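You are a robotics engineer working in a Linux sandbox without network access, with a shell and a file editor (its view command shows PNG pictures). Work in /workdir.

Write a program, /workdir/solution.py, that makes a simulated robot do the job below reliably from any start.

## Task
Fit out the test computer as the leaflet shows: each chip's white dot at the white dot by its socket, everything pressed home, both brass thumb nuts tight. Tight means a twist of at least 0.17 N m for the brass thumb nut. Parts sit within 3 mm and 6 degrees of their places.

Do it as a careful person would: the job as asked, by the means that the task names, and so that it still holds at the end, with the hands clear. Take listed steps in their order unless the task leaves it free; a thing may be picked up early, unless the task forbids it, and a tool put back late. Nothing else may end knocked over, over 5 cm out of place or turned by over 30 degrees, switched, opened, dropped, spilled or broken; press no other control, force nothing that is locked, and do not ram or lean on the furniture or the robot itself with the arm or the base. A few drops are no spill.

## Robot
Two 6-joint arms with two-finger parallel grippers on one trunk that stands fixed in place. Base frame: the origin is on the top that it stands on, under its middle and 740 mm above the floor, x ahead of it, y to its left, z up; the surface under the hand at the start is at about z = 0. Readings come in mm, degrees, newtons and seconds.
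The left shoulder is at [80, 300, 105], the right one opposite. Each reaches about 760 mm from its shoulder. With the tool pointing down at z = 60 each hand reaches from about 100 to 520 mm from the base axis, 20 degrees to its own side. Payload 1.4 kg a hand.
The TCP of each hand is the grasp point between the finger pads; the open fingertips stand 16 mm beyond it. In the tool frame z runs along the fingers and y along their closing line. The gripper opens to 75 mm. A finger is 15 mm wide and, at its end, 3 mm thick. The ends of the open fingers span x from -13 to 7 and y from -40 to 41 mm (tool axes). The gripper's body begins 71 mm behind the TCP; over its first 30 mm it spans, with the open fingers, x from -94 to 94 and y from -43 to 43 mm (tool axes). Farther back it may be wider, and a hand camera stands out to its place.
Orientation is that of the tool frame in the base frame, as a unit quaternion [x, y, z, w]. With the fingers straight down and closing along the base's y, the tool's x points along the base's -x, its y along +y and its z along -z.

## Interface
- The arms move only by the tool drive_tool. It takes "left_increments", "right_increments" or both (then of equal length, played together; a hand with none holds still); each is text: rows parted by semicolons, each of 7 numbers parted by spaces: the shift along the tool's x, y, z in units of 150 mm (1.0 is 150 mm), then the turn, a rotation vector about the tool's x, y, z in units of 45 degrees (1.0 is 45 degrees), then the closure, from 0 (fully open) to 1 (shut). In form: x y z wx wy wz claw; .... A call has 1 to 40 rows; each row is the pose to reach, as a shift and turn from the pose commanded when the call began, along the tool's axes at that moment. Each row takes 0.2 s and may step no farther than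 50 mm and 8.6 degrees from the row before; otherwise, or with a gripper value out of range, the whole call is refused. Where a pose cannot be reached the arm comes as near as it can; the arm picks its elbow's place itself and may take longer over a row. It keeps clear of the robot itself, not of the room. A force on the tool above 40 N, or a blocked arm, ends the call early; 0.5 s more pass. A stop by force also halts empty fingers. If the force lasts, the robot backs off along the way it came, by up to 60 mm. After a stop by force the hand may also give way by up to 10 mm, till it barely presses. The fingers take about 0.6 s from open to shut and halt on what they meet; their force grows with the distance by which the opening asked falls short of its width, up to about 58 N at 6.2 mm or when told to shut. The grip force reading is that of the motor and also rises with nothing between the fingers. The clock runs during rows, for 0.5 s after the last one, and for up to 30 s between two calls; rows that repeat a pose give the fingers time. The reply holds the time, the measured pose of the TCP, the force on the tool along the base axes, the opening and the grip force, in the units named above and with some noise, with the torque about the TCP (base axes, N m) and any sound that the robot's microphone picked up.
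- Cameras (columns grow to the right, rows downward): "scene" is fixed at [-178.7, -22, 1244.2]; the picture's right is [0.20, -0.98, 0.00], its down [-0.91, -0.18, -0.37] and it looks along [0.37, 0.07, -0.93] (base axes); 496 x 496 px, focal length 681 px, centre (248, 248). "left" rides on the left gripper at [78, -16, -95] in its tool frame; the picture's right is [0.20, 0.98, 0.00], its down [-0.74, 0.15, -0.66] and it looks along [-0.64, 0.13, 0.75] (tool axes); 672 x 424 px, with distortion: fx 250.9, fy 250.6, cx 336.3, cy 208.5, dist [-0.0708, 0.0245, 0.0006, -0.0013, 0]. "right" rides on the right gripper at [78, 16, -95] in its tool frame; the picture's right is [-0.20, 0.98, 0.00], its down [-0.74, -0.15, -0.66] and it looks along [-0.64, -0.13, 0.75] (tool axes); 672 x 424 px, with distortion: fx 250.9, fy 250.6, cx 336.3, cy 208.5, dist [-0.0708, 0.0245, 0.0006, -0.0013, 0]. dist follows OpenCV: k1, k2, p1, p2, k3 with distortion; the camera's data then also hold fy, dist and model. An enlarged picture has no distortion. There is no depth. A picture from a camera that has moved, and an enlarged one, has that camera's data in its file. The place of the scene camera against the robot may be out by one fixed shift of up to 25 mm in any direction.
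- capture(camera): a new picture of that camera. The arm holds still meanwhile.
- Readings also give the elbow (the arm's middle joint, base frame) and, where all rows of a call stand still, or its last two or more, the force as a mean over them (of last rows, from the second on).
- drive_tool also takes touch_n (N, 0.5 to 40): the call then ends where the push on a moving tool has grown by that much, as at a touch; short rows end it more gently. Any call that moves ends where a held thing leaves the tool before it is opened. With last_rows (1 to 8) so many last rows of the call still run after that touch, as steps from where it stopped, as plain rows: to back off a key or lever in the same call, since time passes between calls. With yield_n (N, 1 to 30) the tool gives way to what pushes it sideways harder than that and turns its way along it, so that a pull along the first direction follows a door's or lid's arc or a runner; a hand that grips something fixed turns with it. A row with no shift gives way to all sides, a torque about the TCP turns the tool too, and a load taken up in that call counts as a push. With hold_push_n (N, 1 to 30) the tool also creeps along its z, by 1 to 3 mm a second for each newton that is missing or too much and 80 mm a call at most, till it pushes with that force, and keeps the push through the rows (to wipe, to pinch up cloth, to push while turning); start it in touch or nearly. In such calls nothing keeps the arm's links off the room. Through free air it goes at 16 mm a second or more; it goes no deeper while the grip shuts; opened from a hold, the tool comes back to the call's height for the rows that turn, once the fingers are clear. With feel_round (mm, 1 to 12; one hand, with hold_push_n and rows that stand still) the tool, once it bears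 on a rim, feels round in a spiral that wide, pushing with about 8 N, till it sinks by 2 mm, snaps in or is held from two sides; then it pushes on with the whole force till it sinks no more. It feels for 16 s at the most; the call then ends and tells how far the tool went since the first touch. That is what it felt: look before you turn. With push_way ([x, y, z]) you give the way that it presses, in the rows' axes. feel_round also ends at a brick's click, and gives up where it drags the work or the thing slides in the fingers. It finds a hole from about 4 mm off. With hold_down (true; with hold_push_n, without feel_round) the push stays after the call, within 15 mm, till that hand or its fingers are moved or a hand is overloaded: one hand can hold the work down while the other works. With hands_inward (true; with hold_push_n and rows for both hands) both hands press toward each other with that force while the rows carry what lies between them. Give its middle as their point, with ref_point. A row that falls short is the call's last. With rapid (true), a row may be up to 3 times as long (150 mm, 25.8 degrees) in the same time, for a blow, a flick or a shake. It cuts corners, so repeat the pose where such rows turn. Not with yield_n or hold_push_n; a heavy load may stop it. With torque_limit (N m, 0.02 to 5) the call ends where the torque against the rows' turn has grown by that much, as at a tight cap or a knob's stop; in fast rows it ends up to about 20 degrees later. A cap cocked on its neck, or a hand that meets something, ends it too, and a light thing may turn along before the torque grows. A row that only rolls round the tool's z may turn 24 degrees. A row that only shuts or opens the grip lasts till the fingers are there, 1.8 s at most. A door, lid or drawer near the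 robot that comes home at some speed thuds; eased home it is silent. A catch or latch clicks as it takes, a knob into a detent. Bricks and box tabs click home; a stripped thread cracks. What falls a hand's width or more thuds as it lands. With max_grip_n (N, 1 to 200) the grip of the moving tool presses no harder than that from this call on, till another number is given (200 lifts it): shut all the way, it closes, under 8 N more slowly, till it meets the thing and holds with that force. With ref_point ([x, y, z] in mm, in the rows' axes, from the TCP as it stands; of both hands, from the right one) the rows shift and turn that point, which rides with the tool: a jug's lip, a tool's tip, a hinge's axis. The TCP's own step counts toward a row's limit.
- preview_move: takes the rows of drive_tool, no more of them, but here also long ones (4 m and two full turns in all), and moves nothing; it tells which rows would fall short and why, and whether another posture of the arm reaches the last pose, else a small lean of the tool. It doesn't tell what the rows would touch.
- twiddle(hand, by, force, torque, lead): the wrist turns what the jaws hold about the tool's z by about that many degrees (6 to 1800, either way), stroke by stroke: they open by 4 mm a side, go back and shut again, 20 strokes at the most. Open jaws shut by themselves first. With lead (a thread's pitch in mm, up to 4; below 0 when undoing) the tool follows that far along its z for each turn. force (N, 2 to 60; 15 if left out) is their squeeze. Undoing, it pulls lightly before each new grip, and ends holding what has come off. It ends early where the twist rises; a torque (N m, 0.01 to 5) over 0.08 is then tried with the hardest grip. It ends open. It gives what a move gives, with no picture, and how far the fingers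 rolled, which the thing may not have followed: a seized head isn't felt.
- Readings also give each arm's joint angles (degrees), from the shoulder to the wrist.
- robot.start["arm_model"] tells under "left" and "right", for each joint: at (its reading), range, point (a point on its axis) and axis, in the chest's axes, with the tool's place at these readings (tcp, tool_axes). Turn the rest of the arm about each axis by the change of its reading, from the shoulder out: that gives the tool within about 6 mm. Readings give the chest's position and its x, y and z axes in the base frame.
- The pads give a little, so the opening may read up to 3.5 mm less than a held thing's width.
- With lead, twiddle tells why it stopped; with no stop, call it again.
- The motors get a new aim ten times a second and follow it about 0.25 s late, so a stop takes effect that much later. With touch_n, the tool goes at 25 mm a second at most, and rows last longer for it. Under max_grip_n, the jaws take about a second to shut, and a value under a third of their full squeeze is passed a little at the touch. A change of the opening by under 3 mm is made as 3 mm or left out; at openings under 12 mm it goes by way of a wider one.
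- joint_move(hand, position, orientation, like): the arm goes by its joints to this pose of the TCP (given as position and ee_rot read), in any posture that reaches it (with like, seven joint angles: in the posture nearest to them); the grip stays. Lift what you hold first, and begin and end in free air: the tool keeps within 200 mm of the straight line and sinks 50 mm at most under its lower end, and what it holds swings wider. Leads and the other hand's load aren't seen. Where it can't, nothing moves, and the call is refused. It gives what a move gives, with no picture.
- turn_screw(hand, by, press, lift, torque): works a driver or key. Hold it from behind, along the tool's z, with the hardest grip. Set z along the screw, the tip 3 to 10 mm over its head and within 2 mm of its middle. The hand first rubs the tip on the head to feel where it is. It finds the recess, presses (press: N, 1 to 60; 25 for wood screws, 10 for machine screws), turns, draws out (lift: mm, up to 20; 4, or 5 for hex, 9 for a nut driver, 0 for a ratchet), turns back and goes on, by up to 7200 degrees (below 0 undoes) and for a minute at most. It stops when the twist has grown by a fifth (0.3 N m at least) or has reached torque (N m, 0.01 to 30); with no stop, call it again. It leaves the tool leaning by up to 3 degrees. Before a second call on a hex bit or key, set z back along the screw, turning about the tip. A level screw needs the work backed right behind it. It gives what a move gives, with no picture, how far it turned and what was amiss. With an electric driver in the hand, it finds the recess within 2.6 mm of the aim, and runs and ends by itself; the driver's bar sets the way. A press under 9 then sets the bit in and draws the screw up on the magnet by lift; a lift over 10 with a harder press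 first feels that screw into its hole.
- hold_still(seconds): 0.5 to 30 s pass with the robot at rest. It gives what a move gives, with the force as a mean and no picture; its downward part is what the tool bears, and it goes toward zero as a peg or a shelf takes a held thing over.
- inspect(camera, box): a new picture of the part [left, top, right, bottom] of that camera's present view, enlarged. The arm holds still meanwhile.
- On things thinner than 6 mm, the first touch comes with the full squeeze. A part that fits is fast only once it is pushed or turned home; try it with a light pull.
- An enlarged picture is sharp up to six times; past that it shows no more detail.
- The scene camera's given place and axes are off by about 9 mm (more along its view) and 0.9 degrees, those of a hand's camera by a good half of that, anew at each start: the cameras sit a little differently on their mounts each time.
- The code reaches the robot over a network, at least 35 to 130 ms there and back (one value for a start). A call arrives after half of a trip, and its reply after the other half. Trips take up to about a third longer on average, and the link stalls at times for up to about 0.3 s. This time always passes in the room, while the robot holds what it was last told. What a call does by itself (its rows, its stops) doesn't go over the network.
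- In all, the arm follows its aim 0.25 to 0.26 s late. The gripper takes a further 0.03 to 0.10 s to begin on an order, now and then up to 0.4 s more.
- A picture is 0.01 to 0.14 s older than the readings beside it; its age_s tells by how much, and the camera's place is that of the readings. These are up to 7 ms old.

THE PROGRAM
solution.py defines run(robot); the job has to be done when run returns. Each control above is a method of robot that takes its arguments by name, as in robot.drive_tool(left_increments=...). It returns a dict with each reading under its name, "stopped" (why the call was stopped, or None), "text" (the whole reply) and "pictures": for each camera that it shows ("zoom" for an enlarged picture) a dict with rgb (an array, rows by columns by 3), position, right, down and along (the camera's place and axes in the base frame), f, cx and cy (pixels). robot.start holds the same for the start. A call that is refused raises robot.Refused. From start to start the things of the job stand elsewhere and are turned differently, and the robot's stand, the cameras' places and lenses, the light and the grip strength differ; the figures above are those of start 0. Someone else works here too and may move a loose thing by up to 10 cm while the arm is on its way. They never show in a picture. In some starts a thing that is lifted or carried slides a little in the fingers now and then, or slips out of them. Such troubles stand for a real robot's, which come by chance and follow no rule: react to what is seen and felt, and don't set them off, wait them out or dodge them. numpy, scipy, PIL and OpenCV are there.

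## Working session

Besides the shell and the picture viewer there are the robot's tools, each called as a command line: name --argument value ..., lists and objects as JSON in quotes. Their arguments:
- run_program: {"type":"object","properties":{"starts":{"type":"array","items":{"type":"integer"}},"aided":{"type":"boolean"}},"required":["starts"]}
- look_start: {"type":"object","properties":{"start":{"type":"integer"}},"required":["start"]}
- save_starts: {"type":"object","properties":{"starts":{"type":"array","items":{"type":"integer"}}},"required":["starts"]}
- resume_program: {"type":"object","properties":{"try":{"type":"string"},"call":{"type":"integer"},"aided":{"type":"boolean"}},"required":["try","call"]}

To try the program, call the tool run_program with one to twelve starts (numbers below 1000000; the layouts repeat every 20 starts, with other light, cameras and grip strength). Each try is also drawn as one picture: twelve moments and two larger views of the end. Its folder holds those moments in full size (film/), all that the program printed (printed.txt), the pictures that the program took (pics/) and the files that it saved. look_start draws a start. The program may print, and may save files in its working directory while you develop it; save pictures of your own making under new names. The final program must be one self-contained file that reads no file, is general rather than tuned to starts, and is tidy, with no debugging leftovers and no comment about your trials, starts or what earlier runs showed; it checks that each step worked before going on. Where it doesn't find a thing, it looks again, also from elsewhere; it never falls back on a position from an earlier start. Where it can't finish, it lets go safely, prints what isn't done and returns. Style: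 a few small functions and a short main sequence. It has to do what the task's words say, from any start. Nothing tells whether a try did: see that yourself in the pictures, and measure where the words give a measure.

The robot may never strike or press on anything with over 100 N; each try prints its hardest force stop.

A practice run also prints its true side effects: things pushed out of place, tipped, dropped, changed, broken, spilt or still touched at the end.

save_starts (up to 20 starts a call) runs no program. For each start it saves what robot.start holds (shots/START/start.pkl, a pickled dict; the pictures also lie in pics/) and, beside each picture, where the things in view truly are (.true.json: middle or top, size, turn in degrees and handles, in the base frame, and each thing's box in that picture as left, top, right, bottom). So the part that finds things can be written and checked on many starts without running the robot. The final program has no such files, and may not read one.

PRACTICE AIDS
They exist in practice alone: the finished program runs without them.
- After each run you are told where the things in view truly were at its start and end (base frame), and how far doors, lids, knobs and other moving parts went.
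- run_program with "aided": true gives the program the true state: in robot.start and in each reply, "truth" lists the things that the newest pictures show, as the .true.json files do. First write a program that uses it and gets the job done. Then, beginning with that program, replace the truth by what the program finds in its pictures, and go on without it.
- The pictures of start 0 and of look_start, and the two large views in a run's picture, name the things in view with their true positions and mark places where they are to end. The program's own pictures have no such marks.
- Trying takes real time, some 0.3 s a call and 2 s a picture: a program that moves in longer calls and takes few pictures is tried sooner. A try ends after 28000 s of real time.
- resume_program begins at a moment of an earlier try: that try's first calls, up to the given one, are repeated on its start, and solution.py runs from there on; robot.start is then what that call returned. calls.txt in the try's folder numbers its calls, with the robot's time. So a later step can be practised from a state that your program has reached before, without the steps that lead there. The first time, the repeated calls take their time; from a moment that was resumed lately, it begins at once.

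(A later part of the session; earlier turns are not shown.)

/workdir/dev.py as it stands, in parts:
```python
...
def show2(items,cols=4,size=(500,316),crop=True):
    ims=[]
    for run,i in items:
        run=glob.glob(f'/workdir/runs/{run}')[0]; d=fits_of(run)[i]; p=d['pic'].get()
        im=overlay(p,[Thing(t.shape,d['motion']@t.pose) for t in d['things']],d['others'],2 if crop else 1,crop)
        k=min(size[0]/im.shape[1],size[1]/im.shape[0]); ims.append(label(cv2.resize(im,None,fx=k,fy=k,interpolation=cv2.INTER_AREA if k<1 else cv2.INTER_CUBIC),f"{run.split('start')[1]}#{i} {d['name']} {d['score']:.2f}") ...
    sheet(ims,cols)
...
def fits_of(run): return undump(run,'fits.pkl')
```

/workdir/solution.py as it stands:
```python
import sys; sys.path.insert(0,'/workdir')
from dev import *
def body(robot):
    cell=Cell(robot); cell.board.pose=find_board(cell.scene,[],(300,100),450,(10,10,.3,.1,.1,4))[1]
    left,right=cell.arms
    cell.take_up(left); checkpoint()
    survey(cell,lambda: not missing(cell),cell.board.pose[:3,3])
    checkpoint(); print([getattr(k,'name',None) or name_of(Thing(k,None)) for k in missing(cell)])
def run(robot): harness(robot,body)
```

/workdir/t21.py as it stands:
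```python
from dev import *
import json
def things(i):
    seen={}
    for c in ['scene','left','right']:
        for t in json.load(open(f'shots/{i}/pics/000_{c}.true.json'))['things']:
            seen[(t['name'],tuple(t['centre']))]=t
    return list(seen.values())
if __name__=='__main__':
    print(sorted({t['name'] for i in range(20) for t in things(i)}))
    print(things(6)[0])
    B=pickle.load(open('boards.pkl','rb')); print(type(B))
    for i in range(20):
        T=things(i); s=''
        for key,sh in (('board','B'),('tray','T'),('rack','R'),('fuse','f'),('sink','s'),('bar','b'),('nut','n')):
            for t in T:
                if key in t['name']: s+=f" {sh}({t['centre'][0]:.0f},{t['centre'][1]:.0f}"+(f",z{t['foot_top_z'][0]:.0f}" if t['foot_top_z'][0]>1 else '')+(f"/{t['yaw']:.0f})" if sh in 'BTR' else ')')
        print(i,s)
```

run_program --starts '[0,1,7,8,10,12,14,16]'

```text
start 0: the program ran to its end; ended at 124 s after 67 calls; force stops 0; side effects: none; picture: runs/040_start0/film.png
truly, at the start (base frame, mm): card clamp bar middle [471.0, 128.0, 4.0], turned -160.0 degrees; processor chip middle [260.0, 240.0, 16.0], turned -68.0 degrees; video chip middle [328.0, 312.0, 16.0], turned 112.0 degrees; test rom chip middle [232.0, 308.0, 16.0], turned 112.0 degrees; test rom chip middle [276.0, 319.0, 16.0], turned -68.0 degrees; clock chip middle [338.0, 227.0, 9.0], turned 161.0 degrees; heat sink middle [466.0, 234.0, 6.0], turned -108.0 degrees; blade fuse middle [135.0, 266.0, 3.0], turned -176.0 degrees; blade fuse middle [367.0, 178.0, 3.0], turned -164.0 degrees; memory module middle [184.0, -258.0, 20.0], turned -79.0 degrees; memory module middle [211.0, -252.0, 20.0], turned -79.0 degrees; memory module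 middle [239.0, -247.0, 20.0], turned -79.0 degrees; memory module middle [266.0, -242.0, 20.0], turned -79.0 degrees; blue plug-in card middle [335.0, -229.0, 41.0], turned -79.0 degrees; yellow plug-in card middle [368.0, -222.0, 41.0], turned -79.0 degrees; red plug-in card middle [301.0, -235.0, 41.0], turned -79.0 degrees
truly, at the end (base frame, mm): card clamp bar middle [471.0, 128.0, 4.0], turned -160.0 degrees; processor chip middle [260.0, 240.0, 16.0], turned -68.0 degrees; video chip middle [328.0, 312.0, 16.0], turned 112.0 degrees; test rom chip middle [232.0, 308.0, 16.0], turned 112.0 degrees; test rom chip middle [276.0, 319.0, 16.0], turned -68.0 degrees; clock chip middle [338.0, 227.0, 9.0], turned 161.0 degrees; heat sink middle [466.0, 234.0, 6.0], turned -108.0 degrees; blade fuse middle [135.0, 266.0, 3.0], turned -176.0 degrees; blade fuse middle [367.0, 178.0, 3.0], turned -164.0 degrees; memory module middle [184.0, -258.0, 20.0], turned -79.0 degrees; memory module middle [211.0, -252.0, 20.0], turned -79.0 degrees; memory module middle [239.0, -247.0, 20.0], turned -79.0 degrees; memory module middle [266.0, -242.0, 20.0], turned -79.0 degrees; blue plug-in card middle [335.0, -229.0, 41.0], turned -79.0 degrees; yellow plug-in card middle [368.0, -222.0, 41.0], turned -79.0 degrees; red plug-in card middle [301.0, -235.0, 41.0], turned -79.0 degrees
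[]
calls 67 robot s 123 real 182 (in calls 71) cpu 42

start 1: the program ran to its end; ended at 148 s after 74 calls; force stops 0; side effects: none; picture: runs/040_start1/film.png
truly, at the start (base frame, mm): card clamp bar middle [478.0, 422.0, 4.0], turned 16.0 degrees; processor chip middle [226.0, 520.0, 16.0], turned -89.0 degrees; video chip middle [315.0, 562.0, 16.0], turned 91.0 degrees; test rom chip middle [225.0, 594.0, 16.0], turned 91.0 degrees; test rom chip middle [270.0, 588.0, 16.0], turned -89.0 degrees; clock chip middle [271.0, 520.0, 18.0], turned -89.0 degrees; heat sink middle [453.0, 664.0, 6.0], turned -21.0 degrees; blade fuse middle [290.0, 693.0, 3.0], turned 10.0 degrees; blade fuse middle [359.0, 486.0, 6.0], turned 92.0 degrees; memory module middle [157.0, 103.0, 20.0], turned -97.0 degrees; memory module middle [185.0, 100.0, 20.0], turned -97.0 degrees; memory module middle [212.0, 97.0, 20.0], turned -97.0 degrees; memory module middle [240.0, 94.0, 20.0], turned -97.0 degrees; blue plug-in card middle [309.0, 86.0, 41.0], turned -97.0 degrees; yellow plug-in card middle [343.0, 82.0, 41.0], turned -97.0 degrees; red plug-in card middle [276.0, 90.0, 41.0], turned -97.0 degrees
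truly, at the end (base frame, mm): card clamp bar middle [478.0, 422.0, 4.0], turned 16.0 degrees; processor chip middle [226.0, 520.0, 16.0], turned -89.0 degrees; video chip middle [315.0, 562.0, 16.0], turned 91.0 degrees; test rom chip middle [225.0, 594.0, 16.0], turned 91.0 degrees; test rom chip middle [270.0, 588.0, 16.0], turned -89.0 degrees; clock chip middle [271.0, 520.0, 18.0], turned -89.0 degrees; heat sink middle [453.0, 664.0, 6.0], turned -21.0 degrees; blade fuse middle [290.0, 693.0, 3.0], turned 10.0 degrees; blade fuse middle [359.0, 486.0, 6.0], turned 92.0 degrees; memory module middle [157.0, 103.0, 20.0], turned -97.0 degrees; memory module middle [185.0, 100.0, 20.0], turned -97.0 degrees; memory module middle [212.0, 97.0, 20.0], turned -97.0 degrees; memory module middle [240.0, 94.0, 20.0], turned -97.0 degrees; blue plug-in card middle [309.0, 86.0, 41.0], turned -97.0 degrees; yellow plug-in card middle [343.0, 82.0, 41.0], turned -97.0 degrees; red plug-in card middle [276.0, 90.0, 41.0], turned -97.0 degrees
[]
calls 74 robot s 147 real 177 (in calls 81) cpu 36

start 7: the program ran to its end; ended at 192 s after 95 calls; force stops 0; side effects: none; picture: runs/040_start7/film.png
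truly, at the start (base frame, mm): card clamp bar middle [471.0, 41.0, 4.0], turned -23.0 degrees; processor chip middle [243.0, 260.0, 16.0], turned -87.0 degrees; video chip middle [331.0, 305.0, 16.0], turned 93.0 degrees; test rom chip middle [240.0, 334.0, 16.0], turned 93.0 degrees; test rom chip middle [285.0, 329.0, 16.0], turned -87.0 degrees; clock chip middle [312.0, 244.0, 19.0], turned 154.0 degrees; heat sink middle [475.0, 259.0, 6.0], turned 94.0 degrees; blade fuse middle [180.0, 313.0, 3.0], turned -113.0 degrees; blade fuse middle [92.0, 89.0, 3.0], turned 68.0 degrees; memory module middle [202.0, -192.0, 20.0], turned -98.0 degrees; memory module middle [230.0, -195.0, 20.0], turned -98.0 degrees; memory module middle [257.0, -199.0, 20.0], turned -98.0 degrees; memory module middle [285.0, -203.0, 20.0], turned -98.0 degrees; blue plug-in card middle [354.0, -212.0, 41.0], turned -98.0 degrees; yellow plug-in card middle [388.0, -217.0, 41.0], turned -98.0 degrees; red plug-in card middle [321.0, -208.0, 41.0], turned -98.0 degrees
truly, at the end (base frame, mm): card clamp bar middle [471.0, 41.0, 4.0], turned -23.0 degrees; processor chip middle [243.0, 260.0, 16.0], turned -87.0 degrees; video chip middle [331.0, 305.0, 16.0], turned 93.0 degrees; test rom chip middle [240.0, 334.0, 16.0], turned 93.0 degrees; test rom chip middle [285.0, 329.0, 16.0], turned -87.0 degrees; clock chip middle [312.0, 244.0, 19.0], turned 154.0 degrees; heat sink middle [475.0, 259.0, 6.0], turned 94.0 degrees; blade fuse middle [180.0, 313.0, 3.0], turned -113.0 degrees; blade fuse middle [92.0, 89.0, 3.0], turned 68.0 degrees; memory module middle [202.0, -192.0, 20.0], turned -98.0 degrees; memory module middle [230.0, -195.0, 20.0], turned -98.0 degrees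; memory module middle [257.0, -199.0, 20.0], turned -98.0 degrees; memory module middle [285.0, -203.0, 20.0], turned -98.0 degrees; blue plug-in card middle [354.0, -212.0, 41.0], turned -98.0 degrees; red plug-in card middle [321.0, -208.0, 41.0], turned -98.0 degrees; brass thumb nut middle [490.0, -53.0, 7.0], turned -93.0 degrees
[]
calls 95 robot s 191 real 237 (in calls 109) cpu 55

start 8: the program ran to its end; ended at 159 s after 81 calls; force stops 0; side effects: none; picture: runs/040_start8/film.png
truly, at the start (base frame, mm): card clamp bar middle [472.0, 277.0, 4.0], turned 11.0 degrees; processor chip middle [240.0, 422.0, 16.0], turned -90.0 degrees; video chip middle [330.0, 463.0, 16.0], turned 90.0 degrees; test rom chip middle [240.0, 496.0, 16.0], turned 90.0 degrees; test rom chip middle [285.0, 489.0, 16.0], turned -90.0 degrees; clock chip middle [305.0, 407.0, 12.0], turned 106.0 degrees; heat sink middle [463.0, 471.0, 6.0], turned -91.0 degrees; blade fuse middle [328.0, 574.0, 3.0], turned -137.0 degrees; blade fuse middle [273.0, 568.0, 3.0], turned 95.0 degrees; memory module middle [218.0, -53.0, 20.0], turned -76.0 degrees; memory module middle [245.0, -46.0, 20.0], turned -76.0 degrees; memory module middle [272.0, -40.0, 20.0], turned -76.0 degrees; memory module middle [300.0, -33.0, 20.0], turned -76.0 degrees; blue plug-in card middle [367.0, -17.0, 41.0], turned -76.0 degrees; yellow plug-in card middle [400.0, -9.0, 41.0], turned -76.0 degrees; red plug-in card middle [334.0, -25.0, 41.0], turned -76.0 degrees
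truly, at the end (base frame, mm): card clamp bar middle [472.0, 277.0, 4.0], turned 11.0 degrees; processor chip middle [240.0, 422.0, 16.0], turned -90.0 degrees; video chip middle [330.0, 463.0, 16.0], turned 90.0 degrees; test rom chip middle [240.0, 496.0, 16.0], turned 90.0 degrees; test rom chip middle [285.0, 489.0, 16.0], turned -90.0 degrees; clock chip middle [305.0, 407.0, 12.0], turned 106.0 degrees; heat sink middle [463.0, 471.0, 6.0], turned -91.0 degrees; blade fuse middle [328.0, 574.0, 3.0], turned -137.0 degrees; blade fuse middle [273.0, 568.0, 3.0], turned 95.0 degrees; memory module middle [218.0, -53.0, 20.0], turned -76.0 degrees; memory module middle [245.0, -46.0, 20.0], turned -76.0 degrees; memory module middle [272.0, -40.0, 20.0], turned -76.0 degrees; memory module middle [300.0, -33.0, 20.0], turned -76.0 degrees; blue plug-in card middle [367.0, -17.0, 41.0], turned -76.0 degrees; yellow plug-in card middle [400.0, -9.0, 41.0], turned -76.0 degrees; red plug-in card middle [334.0, -25.0, 41.0], turned -76.0 degrees
[]
calls 81 robot s 159 real 208 (in calls 91) cpu 48

start 10: the program ran to its end; ended at 230 s after 121 calls; force stops 0; side effects: none; picture: runs/040_start10/film.png
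truly, at the start (base frame, mm): card clamp bar middle [467.0, 375.0, 4.0], turned 6.0 degrees; processor chip middle [123.0, 545.0, 16.0], turned -96.0 degrees; video chip middle [217.0, 575.0, 16.0], turned 84.0 degrees; test rom chip middle [131.0, 618.0, 16.0], turned 84.0 degrees; test rom chip middle [175.0, 606.0, 16.0], turned -96.0 degrees; clock chip middle [168.0, 539.0, 18.0], turned -96.0 degrees; heat sink middle [132.0, 379.0, 6.0], turned 172.0 degrees; blade fuse middle [134.0, 691.0, 3.0], turned -45.0 degrees; blade fuse middle [227.0, 492.0, 4.0], turned -166.0 degrees; memory module middle [181.0, 64.0, 20.0], turned -86.0 degrees; memory module middle [209.0, 66.0, 20.0], turned -86.0 degrees; memory module middle [237.0, 68.0, 20.0], turned -86.0 degrees; memory module middle [265.0, 71.0, 20.0], turned -86.0 degrees; blue plug-in card middle [334.0, 76.0, 41.0], turned -86.0 degrees; yellow plug-in card middle [368.0, 78.0, 41.0], turned -86.0 degrees; red plug-in card middle [301.0, 73.0, 41.0], turned -86.0 degrees
truly, at the end (base frame, mm): card clamp bar middle [467.0, 375.0, 4.0], turned 6.0 degrees; processor chip middle [123.0, 545.0, 16.0], turned -96.0 degrees; video chip middle [217.0, 575.0, 16.0], turned 84.0 degrees; test rom chip middle [131.0, 618.0, 16.0], turned 84.0 degrees; test rom chip middle [175.0, 606.0, 16.0], turned -96.0 degrees; clock chip middle [168.0, 539.0, 18.0], turned -96.0 degrees; heat sink middle [132.0, 379.0, 6.0], turned 172.0 degrees; blade fuse middle [134.0, 691.0, 3.0], turned -45.0 degrees; blade fuse middle [227.0, 492.0, 4.0], turned -166.0 degrees; memory module middle [181.0, 64.0, 20.0], turned -86.0 degrees; memory module middle [209.0, 66.0, 20.0], turned -86.0 degrees; memory module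 middle [237.0, 68.0, 20.0], turned -86.0 degrees; memory module middle [265.0, 71.0, 20.0], turned -86.0 degrees; blue plug-in card middle [334.0, 76.0, 41.0], turned -86.0 degrees; yellow plug-in card middle [368.0, 78.0, 41.0], turned -86.0 degrees; red plug-in card middle [301.0, 73.0, 41.0], turned -86.0 degrees
['fuse']
calls 121 robot s 230 real 292 (in calls 138) cpu 76

start 12: the program ran to its end; ended at 165 s after 72 calls; force stops 0; side effects: none; picture: runs/040_start12/film.png
truly, at the start (base frame, mm): card clamp bar middle [469.0, 103.0, 4.0], turned 22.0 degrees; processor chip middle [257.0, 223.0, 16.0], turned -89.0 degrees; video chip middle [346.0, 266.0, 16.0], turned 91.0 degrees; test rom chip middle [255.0, 297.0, 16.0], turned 91.0 degrees; test rom chip middle [300.0, 291.0, 16.0], turned -89.0 degrees; clock chip middle [302.0, 223.0, 18.0], turned -89.0 degrees; heat sink middle [365.0, 380.0, 6.0], turned -166.0 degrees; blade fuse middle [395.0, 259.0, 9.0], turned 137.0 degrees; blade fuse middle [296.0, 362.0, 3.0], turned 15.0 degrees; memory module middle [228.0, -255.0, 20.0], turned -83.0 degrees; memory module middle [256.0, -251.0, 20.0], turned -83.0 degrees; memory module middle [284.0, -248.0, 20.0], turned -83.0 degrees; memory module middle [311.0, -245.0, 20.0], turned -83.0 degrees; blue plug-in card middle [381.0, -236.0, 41.0], turned -83.0 degrees; yellow plug-in card middle [414.0, -232.0, 41.0], turned -83.0 degrees; red plug-in card middle [347.0, -240.0, 41.0], turned -83.0 degrees
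truly, at the end (base frame, mm): card clamp bar middle [469.0, 103.0, 4.0], turned 22.0 degrees; processor chip middle [257.0, 223.0, 16.0], turned -89.0 degrees; video chip middle [346.0, 266.0, 16.0], turned 91.0 degrees; test rom chip middle [255.0, 297.0, 16.0], turned 91.0 degrees; test rom chip middle [300.0, 291.0, 16.0], turned -89.0 degrees; clock chip middle [302.0, 223.0, 18.0], turned -89.0 degrees; heat sink middle [365.0, 380.0, 6.0], turned -166.0 degrees; blade fuse middle [395.0, 259.0, 9.0], turned 137.0 degrees; blade fuse middle [296.0, 362.0, 3.0], turned 15.0 degrees; memory module middle [228.0, -255.0, 20.0], turned -83.0 degrees; memory module middle [256.0, -251.0, 20.0], turned -83.0 degrees; memory module middle [284.0, -248.0, 20.0], turned -83.0 degrees; memory module middle [311.0, -245.0, 20.0], turned -83.0 degrees; blue plug-in card middle [381.0, -236.0, 41.0], turned -83.0 degrees; yellow plug-in card middle [414.0, -232.0, 41.0], turned -83.0 degrees; red plug-in card middle [347.0, -240.0, 41.0], turned -83.0 degrees
[]
calls 72 robot s 164 real 212 (in calls 88) cpu 47

start 14: the program ran to its end; ended at 126 s after 68 calls; force stops 0; side effects: none; picture: runs/040_start14/film.png
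truly, at the start (base frame, mm): card clamp bar middle [453.0, 345.0, 4.0], turned 1.0 degrees; processor chip middle [180.0, 481.0, 16.0], turned -83.0 degrees; video chip middle [264.0, 532.0, 16.0], turned 97.0 degrees; test rom chip middle [171.0, 554.0, 16.0], turned 97.0 degrees; test rom chip middle [217.0, 553.0, 16.0], turned -83.0 degrees; clock chip middle [246.0, 465.0, 12.0], turned 102.0 degrees; heat sink middle [471.0, 219.0, 6.0], turned -169.0 degrees; blade fuse middle [479.0, 481.0, 3.0], turned 45.0 degrees; blade fuse middle [352.0, 514.0, 9.0], turned -11.0 degrees; memory module middle [121.0, 72.0, 20.0], turned -111.0 degrees; memory module middle [147.0, 62.0, 20.0], turned -111.0 degrees; memory module middle [173.0, 52.0, 20.0], turned -111.0 degrees; memory module middle [199.0, 42.0, 20.0], turned -111.0 degrees; blue plug-in card middle [264.0, 18.0, 41.0], turned -111.0 degrees; yellow plug-in card middle [296.0, 6.0, 41.0], turned -111.0 degrees; red plug-in card middle [232.0, 30.0, 41.0], turned -111.0 degrees
truly, at the end (base frame, mm): card clamp bar middle [453.0, 345.0, 4.0], turned 1.0 degrees; processor chip middle [180.0, 481.0, 16.0], turned -83.0 degrees; video chip middle [264.0, 532.0, 16.0], turned 97.0 degrees; test rom chip middle [171.0, 554.0, 16.0], turned 97.0 degrees; test rom chip middle [217.0, 553.0, 16.0], turned -83.0 degrees; clock chip middle [246.0, 465.0, 12.0], turned 102.0 degrees; heat sink middle [471.0, 219.0, 6.0], turned -169.0 degrees; blade fuse middle [479.0, 481.0, 3.0], turned 45.0 degrees; blade fuse middle [352.0, 514.0, 9.0], turned -11.0 degrees; memory module middle [121.0, 72.0, 20.0], turned -111.0 degrees; memory module middle [147.0, 62.0, 20.0], turned -111.0 degrees; memory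 module middle [173.0, 52.0, 20.0], turned -111.0 degrees; memory module middle [199.0, 42.0, 20.0], turned -111.0 degrees; blue plug-in card middle [264.0, 18.0, 41.0], turned -111.0 degrees; yellow plug-in card middle [296.0, 6.0, 41.0], turned -111.0 degrees; red plug-in card middle [232.0, 30.0, 41.0], turned -111.0 degrees
[]
calls 68 robot s 124 real 159 (in calls 71) cpu 33

start 16: the program ran to its end; ended at 218 s after 97 calls; force stops 0; side effects: none; picture: runs/040_start16/film.png
truly, at the start (base frame, mm): card clamp bar middle [477.0, 44.0, 4.0], turned 1.0 degrees; processor chip middle [233.0, 204.0, 16.0], turned -86.0 degrees; video chip middle [320.0, 251.0, 16.0], turned 94.0 degrees; test rom chip middle [228.0, 278.0, 16.0], turned 94.0 degrees; test rom chip middle [273.0, 274.0, 16.0], turned -86.0 degrees; clock chip middle [278.0, 206.0, 18.0], turned -86.0 degrees; heat sink middle [384.0, 363.0, 6.0], turned -144.0 degrees; blade fuse middle [482.0, -5.0, 11.0], turned 159.0 degrees; blade fuse middle [447.0, 106.0, 3.0], turned 5.0 degrees; memory module middle [166.0, -205.0, 20.0], turned -85.0 degrees; memory module middle [194.0, -202.0, 20.0], turned -85.0 degrees; memory module middle [222.0, -200.0, 20.0], turned -85.0 degrees; memory module middle [250.0, -197.0, 20.0], turned -85.0 degrees; blue plug-in card middle [319.0, -191.0, 41.0], turned -85.0 degrees; yellow plug-in card middle [353.0, -187.0, 41.0], turned -85.0 degrees; red plug-in card middle [285.0, -194.0, 41.0], turned -85.0 degrees
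truly, at the end (base frame, mm): card clamp bar middle [477.0, 44.0, 4.0], turned 1.0 degrees; processor chip middle [233.0, 204.0, 16.0], turned -86.0 degrees; video chip middle [320.0, 251.0, 16.0], turned 94.0 degrees; test rom chip middle [228.0, 278.0, 16.0], turned 94.0 degrees; heat sink middle [384.0, 363.0, 6.0], turned -144.0 degrees; blade fuse middle [482.0, -5.0, 11.0], turned 159.0 degrees; blade fuse middle [447.0, 106.0, 3.0], turned 5.0 degrees; memory module middle [166.0, -205.0, 20.0], turned -85.0 degrees; memory module middle [194.0, -202.0, 20.0], turned -85.0 degrees; memory module middle [222.0, -200.0, 20.0], turned -85.0 degrees; memory module middle [250.0, -197.0, 20.0], turned -85.0 degrees; blue plug-in card middle [319.0, -191.0, 41.0], turned -85.0 degrees; yellow plug-in card middle [353.0, -187.0, 41.0], turned -85.0 degrees; red plug-in card middle [285.0, -194.0, 41.0], turned -85.0 degrees; brass thumb nut middle [475.0, -45.0, 7.0], turned -90.0 degrees; brass thumb nut middle [464.0, -129.0, 7.0], turned 55.0 degrees
['fuse']
calls 97 robot s 218 real 232 (in calls 116) cpu 50
```

```bash
cd /workdir; sed -n 1,200p runs/036_start6/solution.py; echo ------; cat runs/028_start6/solution.py; echo -----; cat runs/027_start6/solution.py
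```

```text
import sys; sys.path.insert(0,'/workdir')
from dev import *
def top_press(cell,arm,part,seat,n):
    T=arm.tool; g=inv(seat)@T; tips=carry(g,[(7,0,16),(-5,0,16)]); low=tips[tips[:,2].argmin()] if abs(np.diff(tips[:,2]))>1 else tips.mean(0)
    g[:3,3]+=np.array([0,0,part.kind.height+5])-low; point=carry(inv(g),(0,0,part.kind.height+5))
    arm.grip(0,30); arm.settle(seat@g,tries=2); arm.slide((0,0,-9),2); q0=arm.inverse(arm.told); at=lambda:carry(inv(seat)@arm.tool,point)-(0,0,part.kind.height)
    log('top',at(),arm.force)
    for k in n:
        arm.drive(arm.sweep([q0+arm.strain((0,0,-k),point)],4)); log('push',k,at(),arm.force,truth('fuse'))
    arm.drive(arm.sweep([q0],10)); log('relaxed',at(),arm.force); arm.slide((0,0,30))
def body(robot):
    cell=resume(robot,'034_start6',69); arm=cell.arms[0]; part=arm.held; seat=cell.board.pose@SEATS[6][1]
    if (seat@upright(inv(part.in_hand)))[0,0]>0: seat=seat@flat(0,0,0,180)
    if 1:
        stand_up(cell,arm,seat); checkpoint()
        line_up(cell,arm,seat,part.kind.depth+4); held=inv(arm.tool)@part.pose; checkpoint()
        at=lambda:gap(seat,arm.tool@held)
        arm.slide((0,0,-part.kind.depth-4-2),2); log('down',at(),arm.force,truth('fuse'))
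        see_held(cell,arm,sight(cell,arm,cell.board,around(seat))); log('landed',gap(seat,part.pose))
        q0=arm.inverse(arm.told)
        for n in (4,8,12,16):
            arm.drive(arm.sweep([q0+arm.strain((0,0,-n),part.in_hand[:3,3])],4)); log('push',n,at(),arm.force,truth('fuse'))
        arm.drive(arm.sweep([q0],10)); log('relaxed',at(),arm.force)
        arm.grip(part.kind.width+12); arm.slide((0,0,25)); arm.held=None; part.pose=seat
        p=sight(cell,arm,cell.board,around(seat)); f=G['fit'](p,[part],arm.hand(p)+cell.things(part),(.3,.3,2,1,1,.3),None,6); log('released',gap(seat,f.motion@seat),truth('fuse'))
        top_press(cell,arm,part,seat,(10,20,30))
        p=sight(cell,arm,cell.board,around(seat)); f=G['fit'](p,[part],arm.hand(p)+cell.things(part),(.3,.3,2,1,1,.3),None,6); log('pressed',gap(seat,f.motion@seat),truth('fuse'))
def run(robot): harness(robot,body)
------
import sys; sys.path.insert(0,'/workdir')
from dev import *
def body(robot):
    cell=resume(robot,'027_start6',196); arm=cell.arms[0]; part=arm.held
    seat=cell.board.pose@SEATS[17][1]; seat=flat(*seat[:3,3],heading(seat[:2,3]-(60,300))); grip=inv(part.in_hand); around=carry(seat, list(itertools.product((-45, 45), (-30, 30), (0,))))
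    def arc(a,b,z,push=0):
        n=int(abs(b-a)/7.5)+1
        tools=np.array([seat@flat(0,0,z-push,y)@grip for y in [*np.linspace(a,b,n+1),b]]); q=arm.aim(tools)+arm.lag
        arm.drive(arm.sweep([q[0]])+list(q[1:]))
        log('arc',a,b,gap(seat@flat(0,0,0,b),arm.tool@part.in_hand),arm.force,arm.reply['left_wrist_torque'],arm.width,truth('nut')[-1:])
    z=5.6; arc(0,-95,z,6)
    for k in range(14):
        z=(inv(seat)@arm.tool@part.in_hand)[2,3]-1; z=max(z,0)
        arm.grip(32); arc(-95,95,z); 
        p=arm.look(around)
        arm.grip(0,15); log('grip',arm.width); arc(95,0,z,4); arc(0,-95,z,4)
        if abs(arm.reply['left_wrist_torque'][2])>0.2: break
    checkpoint()
def run(robot): harness(robot,body)
-----
import sys; sys.path.insert(0,'/workdir')
from dev import *
def body(robot):
    cell=resume(robot,'026_start6',175); left,right=cell.arms; tools,costs=(np.array(c) for c in zip(*grips(NUT)))
    park(cell,right); checkpoint()
    part=cell.parts[8]; seat=cell.board.pose@SEATS[17][1]; arm=left
    part.pose=flat(*part.pose[:2,3],0,heading(part.pose[:2,3]-(60,300))); seat=flat(*seat[:3,3],heading(seat[:2,3]-(60,300)))
    pick(cell,arm,part,tools[0]); checkpoint()
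    cell.travel(arm,arm.inverse(raised(seat,part.kind.depth+14)@inv(part.in_hand)))
    line_up(cell,arm,seat,part.kind.depth+4); around=carry(seat, list(itertools.product((-45, 45), (-30, 30), (0,)))); held=inv(arm.tool)@part.pose; checkpoint()
    at=lambda:gap(seat,arm.tool@held)
    arm.slide((0,0,-part.kind.depth-4),2); log('down',at(),arm.force,truth('nut'))
    see_held(cell,arm,sight(cell,arm,cell.board,around)); log('left',gap(seat,part.pose)); checkpoint()
    for k in range(4):
        arm.read(robot.twiddle(hand='left',by=360,force=15,torque=0.25,lead=1)); log('tw',at(),arm.force,arm.reply['left_wrist_torque'],arm.width,truth('nut'))
        arm.look(around)
def run(robot): harness(robot,body)
```

```bash
cd /workdir; python chk.py 040; for s in 10 16; do echo == $s; grep -v "fit#" runs/040_start$s/log.txt | cut -c1-170 | sed -n 1,400p | grep -E "LOOKOUT|FOUND fuse|score fuse|CONFIRMED|DROPPED|REPLY|NO ROUTE" ; done
```

```text
0 cell_67.pkl views 7 0  | ROM xy 3 z -0.7 yaw 0 tilt 0/0 | heat sink xy 6 z 0.4 yaw 0 tilt 0/0 | clock chip xy 4 z -0.3 yaw -1 tilt 22/23
1 cell_74.pkl views 11 0  | fuse xy 1 z -0.3 yaw 2 tilt 19/1
10 cell_121.pkl views 20 0  | video chip xy 3 z -0.7 yaw -0 tilt 0/0 | ROM xy 3 z -0.7 yaw -0 tilt 0/0 | ROM xy 3 z -0.7 yaw -0 tilt 0/0
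12 cell_72.pkl views 10 0  | heat sink xy 8 z 0.4 yaw 0 tilt 0/0
14 cell_68.pkl views 9 0  | fuse xy 1 z -0.1 yaw 0 tilt 9/0
16 cell_97.pkl views 20 0  | clamp bar xy 7 z -0.1 yaw 1 tilt 0/0 | fuse xy 5 z -0.5 yaw 1 tilt 0/0 | memory module xy 10 z -0.3 yaw 2 tilt 2/2 | yellow card xy 11 z 0.5 yaw 2 tilt 1/1 | memory module xy 18 z -0.3 yaw 2 tilt 2/2 | blue card xy 11 z 0.4 yaw 2 tilt 1/1 | memory module xy 18 z -0.3 yaw 2 tilt 2/2 | red card xy 11 z 0.5 yaw 2 tilt 1/1 | memory module xy 18 z -0.3 yaw 2 tilt 2/2 | heat sink xy 4 z 0.5 yaw 1 tilt 1/0
7 cell_95.pkl views 7 1  | clamp bar xy 10 z 0.1 yaw -1 tilt 0/0 | heat sink xy 8 z 0.3 yaw -1 tilt 0/0 | clock chip xy 5 z -4.3 yaw 0 tilt 1/0
8 cell_81.pkl views 11 0  | memory module xy 10 z -0.3 yaw 1 tilt 2/2 | yellow card xy 11 z 0.5 yaw 1 tilt 1/1 | blue card xy 11 z 0.4 yaw 1 tilt 1/1 | heat sink xy 3 z 0.5 yaw 1 tilt 1/0 | clamp bar xy 6 z 0.0 yaw 2 tilt 0/0 | memory module xy 17 z -0.3 yaw 1 tilt 2/2 | memory module xy 18 z -0.3 yaw 1 tilt 2/2 | fuse xy 4 z -0.6 yaw 2 tilt 0/0 | memory module xy 18 z -0.3 yaw 1 tilt 1/2 | red card xy 11 z 0.5 yaw 1 tilt 1/1
== 10
  28     66 LOOKOUT left [ 0  0 90 83 90  0]
  39     66 score fuse [np.float64(0.33), np.float64(0.39)] [230.15 504.41  -1.86   0.08   0.01 -76.47]
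  40     66 score fuse [np.float64(0.14), np.float64(0.17)] [213.56 585.72  -1.73  -0.01   0.03 -62.53]
  41     82 LOOKOUT left [  40    0   90   83  110 -100]
  44     82 CONFIRMED thumb nut True [457.84 152.75  -0.09   0.39   0.12 111.83]
  48     95 LOOKOUT left [20  0 90 83 70 50]
  53     95 score fuse [np.float64(0.25), np.float64(0.43)] [230.45 507.17  -2.38   0.01   0.06 -78.67]
  54    102 LOOKOUT left [-60   0  90  83  70  50]
  57    102 CONFIRMED heat sink True [138.74 380.66   0.01  -0.49  -1.48 173.16]
  60    102 score fuse [np.float64(0.64), np.float64(0.28)] [228.75 502.83  -0.86   0.01   0.03 -72.3 ]
  60    102 FOUND fuse loose [228.84 502.64  -0.11   0.01   0.03 -72.3 ]
  61    115 LOOKOUT left [ 20   0  90  83  90 -50]
  64    115 CONFIRMED thumb nut True [ 457.3   250.79   -0.21   -0.01    0.17 -108.09]
  67    124 LOOKOUT left [-80  15  90  83  70   0]
  70    124 score fuse [np.float64(0.4), np.float64(0.27)] [230.3  502.48  -0.27   0.     0.13 -75.72]
  70    124 DROPPED fuse
  73    124 score fuse [np.float64(0.42), np.float64(0.29)] [230.96 503.03   0.91   0.09  -0.03 -82.63]
  74    124 score fuse [np.float64(0.21), np.float64(0.22)] [214.74 567.27  -2.16  -0.     0.01  53.01]
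  75    134 LOOKOUT left [  0 -15 120  83  70  50]
  80    143 LOOKOUT left [ -40    0   90   83  110 -100]
  87    157 LOOKOUT left [-40   0  90  83  70 100]
  90    157 score fuse [np.float64(0.41), np.float64(0.3)] [227.63 503.55   0.19   0.02   0.08 -69.99]
  91    163 LOOKOUT left [  0   0  90  60 110 100]
  93    163 CONFIRMED clamp bar True [473.64 380.9   -0.04   0.02  -0.04 -82.98]
  94    163 score fuse [np.float64(0.32), np.float64(0.39)] [221.67 496.75   0.31  -0.05   0.06  23.78]
  95    169 LOOKOUT left [ 40 -15 120  60  70 100]
  97    174 LOOKOUT left [-60   0  90  83 110 -50]
  99    174 score fuse [np.float64(0.33), np.float64(0.32)] [230.55 503.49   1.82   0.14  -0.07 -82.75]
 100    174 score fuse [np.float64(0.36), np.float64(0.5)] [129.66 687.89   0.44   0.16  -0.07  45.8 ]
 100    174 FOUND fuse loose [129.76 688.17  -0.06   0.16  -0.07  45.8 ]
 101    182 LOOKOUT left [-80  15  90  83  90 100]
 103    182 score fuse [np.float64(0.6), np.float64(0.48)] [129.4  688.56  -0.19   0.13  -0.12  48.39]
 103    182 CONFIRMED fuse True [129.4  688.56  -0.19   0.13  -0.12  48.39]
 104    182 score fuse [np.float64(0.31), np.float64(0.36)] [231.04 491.71  -1.04   0.08  -0.19 102.18]
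 105    191 LOOKOUT left [ 60 -15 120  83  70  50]
 107    191 score fuse [np.float64(0.14), np.float64(0.16)] [224.16 499.44   0.63  -0.07   0.01  -2.37]
 108    198 LOOKOUT left [-60 -15 120  60  70 100]
 110    198 score fuse [np.float64(0.34), np.float64(0.25)] [229.82 500.91  -1.72   0.03  -0.01 -74.26]
 111    206 LOOKOUT left [20 25 60 83 90  0]
 113    213 LOOKOUT left [-100    0   90   83   90 -100]
 115    219 LOOKOUT left [ 20   0  90  83  70 100]
 118    224 LOOKOUT left [-60  25  60  83  70   0]
 120    230 LOOKOUT left [40  0 90 83 70 50]
== 16
  29     65 LOOKOUT left [ 20   0  90  83  70 100]
  34     65 score fuse [np.float64(0.88), np.float64(0.61)] [ 498.35    8.97   10.01   -5.62   -1.57 -110.48]
  35     65 score fuse [np.float64(0.61), np.float64(0.71)] [462.57 103.8   -1.24   0.18   0.04  93.94]
  35     65 FOUND fuse loose [462.1  103.7   -0.24   0.18   0.04  93.94]
  36     78 LOOKOUT left [  40    0   90   83  110 -100]
  39     78 CONFIRMED clamp bar True [491.94  50.45   0.02   0.32  -0.19 -89.08]
  40     78 score fuse [np.float64(0.7), np.float64(0.39)] [463.31 102.81  -2.84   0.39   0.15  95.21]
  40     78 CONFIRMED fuse True [462.5  103.79  -0.09   0.39   0.15  95.21]
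  42     78 score fuse [np.float64(0.88), np.float64(0.53)] [ 500.81    7.63    6.18   -5.16   -3.05 -111.23]
  43     94 LOOKOUT left [ 40  25  60  83  70 100]
  47     94 CONFIRMED thumb nut True [ 479.04 -122.94   -0.27   -0.04   -0.13  -28.37]
  49    104 LOOKOUT left [  80    0   90   83  110 -100]
  52    113 LOOKOUT left [ 60  25  60  83  70 100]
  55    121 LOOKOUT left [  40   25   60   83   90 -100]
  57    121 CONFIRMED thumb nut True [ 491.41  -37.79   -0.23    0.2    -0.12 -169.12]
  58    121 score fuse [np.float64(0.83), np.float64(0.66)] [ 501.72    7.09    3.3    -4.03   -0.22 -110.81]
  59    131 LOOKOUT left [  0   0  90  83  90 100]
  63    140 LOOKOUT left [  20    0   90   83  110 -100]
  65    140 CONFIRMED heat sink True [ 398.1   369.21    0.01   -0.64    0.31 -144.  ]
  66    146 LOOKOUT left [ 60   0  90  83  90 100]
  68    146 score fuse [np.float64(0.93), np.float64(0.63)] [ 499.49    7.77    7.89   -3.85   -2.36 -110.64]
  69    150 LOOKOUT left [ 80  15  90  60  70 100]
  72    163 LOOKOUT left [  60   25   60   83  110 -100]
  74    163 score fuse [np.float64(0.75), np.float64(0.59)] [ 499.44    8.89   10.     -5.57   -1.45 -109.9 ]
  75    171 LOOKOUT left [ 60  25  60  60  90 100]
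  78    171 score fuse [np.float64(0.93), np.float64(0.61)] [ 499.02    7.79    7.2    -4.49   -1.35 -109.72]
  79    177 LOOKOUT left [-20 -15 120  83  70  50]
  81    182 LOOKOUT left [ 60 -15 120  83  70  50]
  83    188 LOOKOUT left [  80   25   60   83   90 -100]
  85    194 LOOKOUT left [ 0 25 60 83 70  0]
  87    194 score fuse [np.float64(0.94), np.float64(0.62)] [ 501.81    6.69    5.57   -4.69   -3.35 -111.3 ]
  88    199 LOOKOUT left [ 40  35  60  35  70 100]
  90    204 LOOKOUT left [ 80  25  60  83  70 100]
  92    214 LOOKOUT left [  20  -15  120   83  110 -100]
  94    214 score fuse [np.float64(0.84), np.float64(0.38)] [ 500.64    8.49    7.32   -4.01   -2.92 -110.87]
  95    218 LOOKOUT left [  60    0   90   83  110 -100]
  97    218 score fuse [np.float64(0.94), np.float64(0.61)] [ 499.55    8.6     8.04   -6.18   -2.51 -110.9 ]
```

```bash
cd /workdir; grep -h "ound" runs/0[0-3]*/log.txt | grep -v FOUND | grep -v around | cut -c1-300 | sort | uniq | head -8; grep -n "fit#" runs/040_start10/log.txt | grep -i "fuse\|LYING" | head -30; python -c "
from t21 import things
for s in (0,1,7,8,10,12,14,15,16,19):
    for t in things(s):
        if t['name'] in ('blade fuse','clock chip') and (t['centre'][2] not in (3,18)): print(s,t['name'],t['centre'],t['foot_top_z'],t['yaw'],t['tilt'])
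"
```

```text
    return bound(*args, **kwds)
FileNotFoundError: [Errno 2] No such file or directory: '/workdir/runs/024_start6/pics/000_left.json'
ValueError: Found zero norm quaternions in `quat`.
44:  39     66    fit#24 fit_loose LYING_FUSE 0.33 n=173 [ 0.3 -0.3 -0.8  0.   0.  -0.2] 1.4s
45:  39     66    fit#25 fit_loose LYING_FUSE 0.39 n=160 [ 1.3 -2.  -1.6  0.1 -0.  -5. ] 1.3s
48:  40     66    fit#26 fit_loose LYING_FUSE 0.14 n=89 [-3.8  2.9  2.5 -0.   0.   3.5] 1.0s
49:  40     66    fit#27 fit_loose LYING_FUSE 0.17 n=174 [-3.4 -1.1 -1.5  0.   0.   0. ] 1.6s
92:  53     95    fit#45 fit_loose LYING_FUSE 0.25 n=161 [-0.6  0.1  0.7  0.   0.1 -3.5] 1.7s
93:  53     95    fit#46 fit_loose LYING_FUSE 0.43 n=192 [ 1.6 -0.8 -2.1  0.   0.  -7.2] 1.2s
107:  60    102    fit#51 fit_loose LYING_FUSE 0.64 n=160 [-0.4 -0.6 -0.6  0.   0.  -0.8] 1.3s
108:  60    102    fit#52 fit_loose LYING_FUSE 0.28 n=200 [-1.3  1.4 -0.5 -0.   0.  -0.5] 1.4s
135:  70    124    fit#64 fit_loose LYING_FUSE 0.40 n=127 [ 1.5 -0.2 -0.2  0.   0.1 -3.4] 0.6s
136:  70    124    fit#65 fit_loose LYING_FUSE 0.27 n=162 [ 0.5  1.5 -0.1  0.  -0.  -3.2] 0.4s
144:  73    124    fit#67 fit_loose LYING_FUSE 0.42 n=126 [ 0.4 -0.8  1.2  0.  -0.1 -2.3] 1.1s
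145:  73    124    fit#68 fit_loose LYING_FUSE 0.29 n=161 [ 0.5  0.1 -0.2  0.   0.  -1.2] 1.0s
148:  74    124    fit#69 fit_loose LYING_FUSE 0.21 n=145 [-1.  -2.7 -1.8 -0.   0.  -0.5] 0.4s
149:  74    124    fit#70 fit_loose LYING_FUSE 0.22 n=157 [-6.9  1.9 -1.9 -0.   0.   0. ] 0.7s
228:  90    157    fit#115 fit_loose LYING_FUSE 0.41 n=128 [-1.1 -0.2  0.4  0.1  0.1 10.3] 0.3s
229:  90    157    fit#116 fit_loose LYING_FUSE 0.30 n=169 [-1.1  2.1 -0.5 -0.  -0.1  5.1] 0.4s
237:  94    163    fit#119 fit_loose LYING_FUSE 0.32 n=159 [ 4.   2.7 -0.2 -0.   0.  -5.1] 0.5s
238:  94    163    fit#120 fit_loose LYING_FUSE 0.39 n=134 [ 1.3  1.7  0.6 -0.1  0.  -2.5] 0.3s
245:  99    174    fit#123 fit_loose LYING_FUSE 0.33 n=175 [ 0.3 -0.1  2.1  0.1 -0.1 -2.4] 0.3s
246:  99    174    fit#124 fit_loose LYING_FUSE 0.32 n=139 [ 1.   1.2 -0.2  0.  -0.   4.6] 0.3s
249: 100    174    fit#125 fit_loose LYING_FUSE 0.36 n=159 [-0.1  0.6 -1.5 -0.1  0.  -3. ] 0.3s
250: 100    174    fit#126 fit_loose LYING_FUSE 0.50 n=169 [ 0.7  1.3  0.7  0.2 -0.  -2.7] 0.3s
255: 103    182    fit#128 fit_loose LYING_FUSE 0.60 n=148 [-0.4  0.4 -0.1 -0.  -0.1  2.6] 0.2s
256: 103    182    fit#129 fit_loose LYING_FUSE 0.48 n=174 [-2.4 -1.1 -0.6 -0.   0.  -0.3] 0.3s
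260: 104    182    fit#130 fit_loose LYING_FUSE 0.31 n=57 [-1.6 11.3 -8.6  0.  -0.   2.1] 0.3s
261: 104    182    fit#131 fit_loose LYING_FUSE 0.36 n=164 [-0.1  0.4 -0.8  0.2 -0.   2.5] 0.3s
266: 107    191    fit#133 fit_loose LYING_FUSE 0.14 n=196 [-1.4  0.5 -0.1  0.  -0.   0. ] 0.3s
267: 107    191    fit#134 fit_loose LYING_FUSE 0.16 n=201 [ 0.6  0.7  0.9 -0.1  0.  -2. ] 0.3s
272: 110    198    fit#136 fit_loose LYING_FUSE 0.34 n=109 [ 1.4 -2.4 -1.5  0.  -0.  -2.8] 0.3s
273: 110    198    fit#137 fit_loose LYING_FUSE 0.25 n=172 [-1.4  0.8  1.6 -0.   0.  -2.2] 0.3s
0 clock chip [338.0, 227.0, 9.0] [0.0, 18.0] 161.0 23
1 blade fuse [359.0, 486.0, 6.0] [0.0, 12.0] 92.0 89
7 clock chip [312.0, 244.0, 19.0] [13.0, 26.0] 154.0 0
8 clock chip [305.0, 407.0, 12.0] [6.0, 19.0] 106.0 0
10 blade fuse [227.0, 492.0, 4.0] [-2.0, 11.0] -166.0 68
12 blade fuse [395.0, 259.0, 9.0] [6.0, 11.0] 137.0 90
14 clock chip [246.0, 465.0, 12.0] [6.0, 19.0] 102.0 0
14 blade fuse [352.0, 514.0, 9.0] [6.0, 11.0] -11.0 90
15 blade fuse [415.0, 595.0, 9.0] [6.0, 11.0] 28.0 90
16 blade fuse [482.0, -5.0, 11.0] [8.0, 13.0] 159.0 90
```

```bash
cd /workdir; python -c "
from dev import *
show2([('040_start10',i) for i in (25,46,51,64,67,115)]+[('040_start1',i) for i,d in enumerate(fits_of(glob.glob('/workdir/runs/040_start1')[0])) if d['name']=='LYING_FUSE' and d['score']>0.6][:4]+[('040_start7',i) for i,d in enumerate(fits_of(glob.glob('/workdir/runs/040_start7')[0])) if d['name']=='CLOCK' and d['score']>0.6][:2],4,(420,300))
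"
```

```text
(no output)
```

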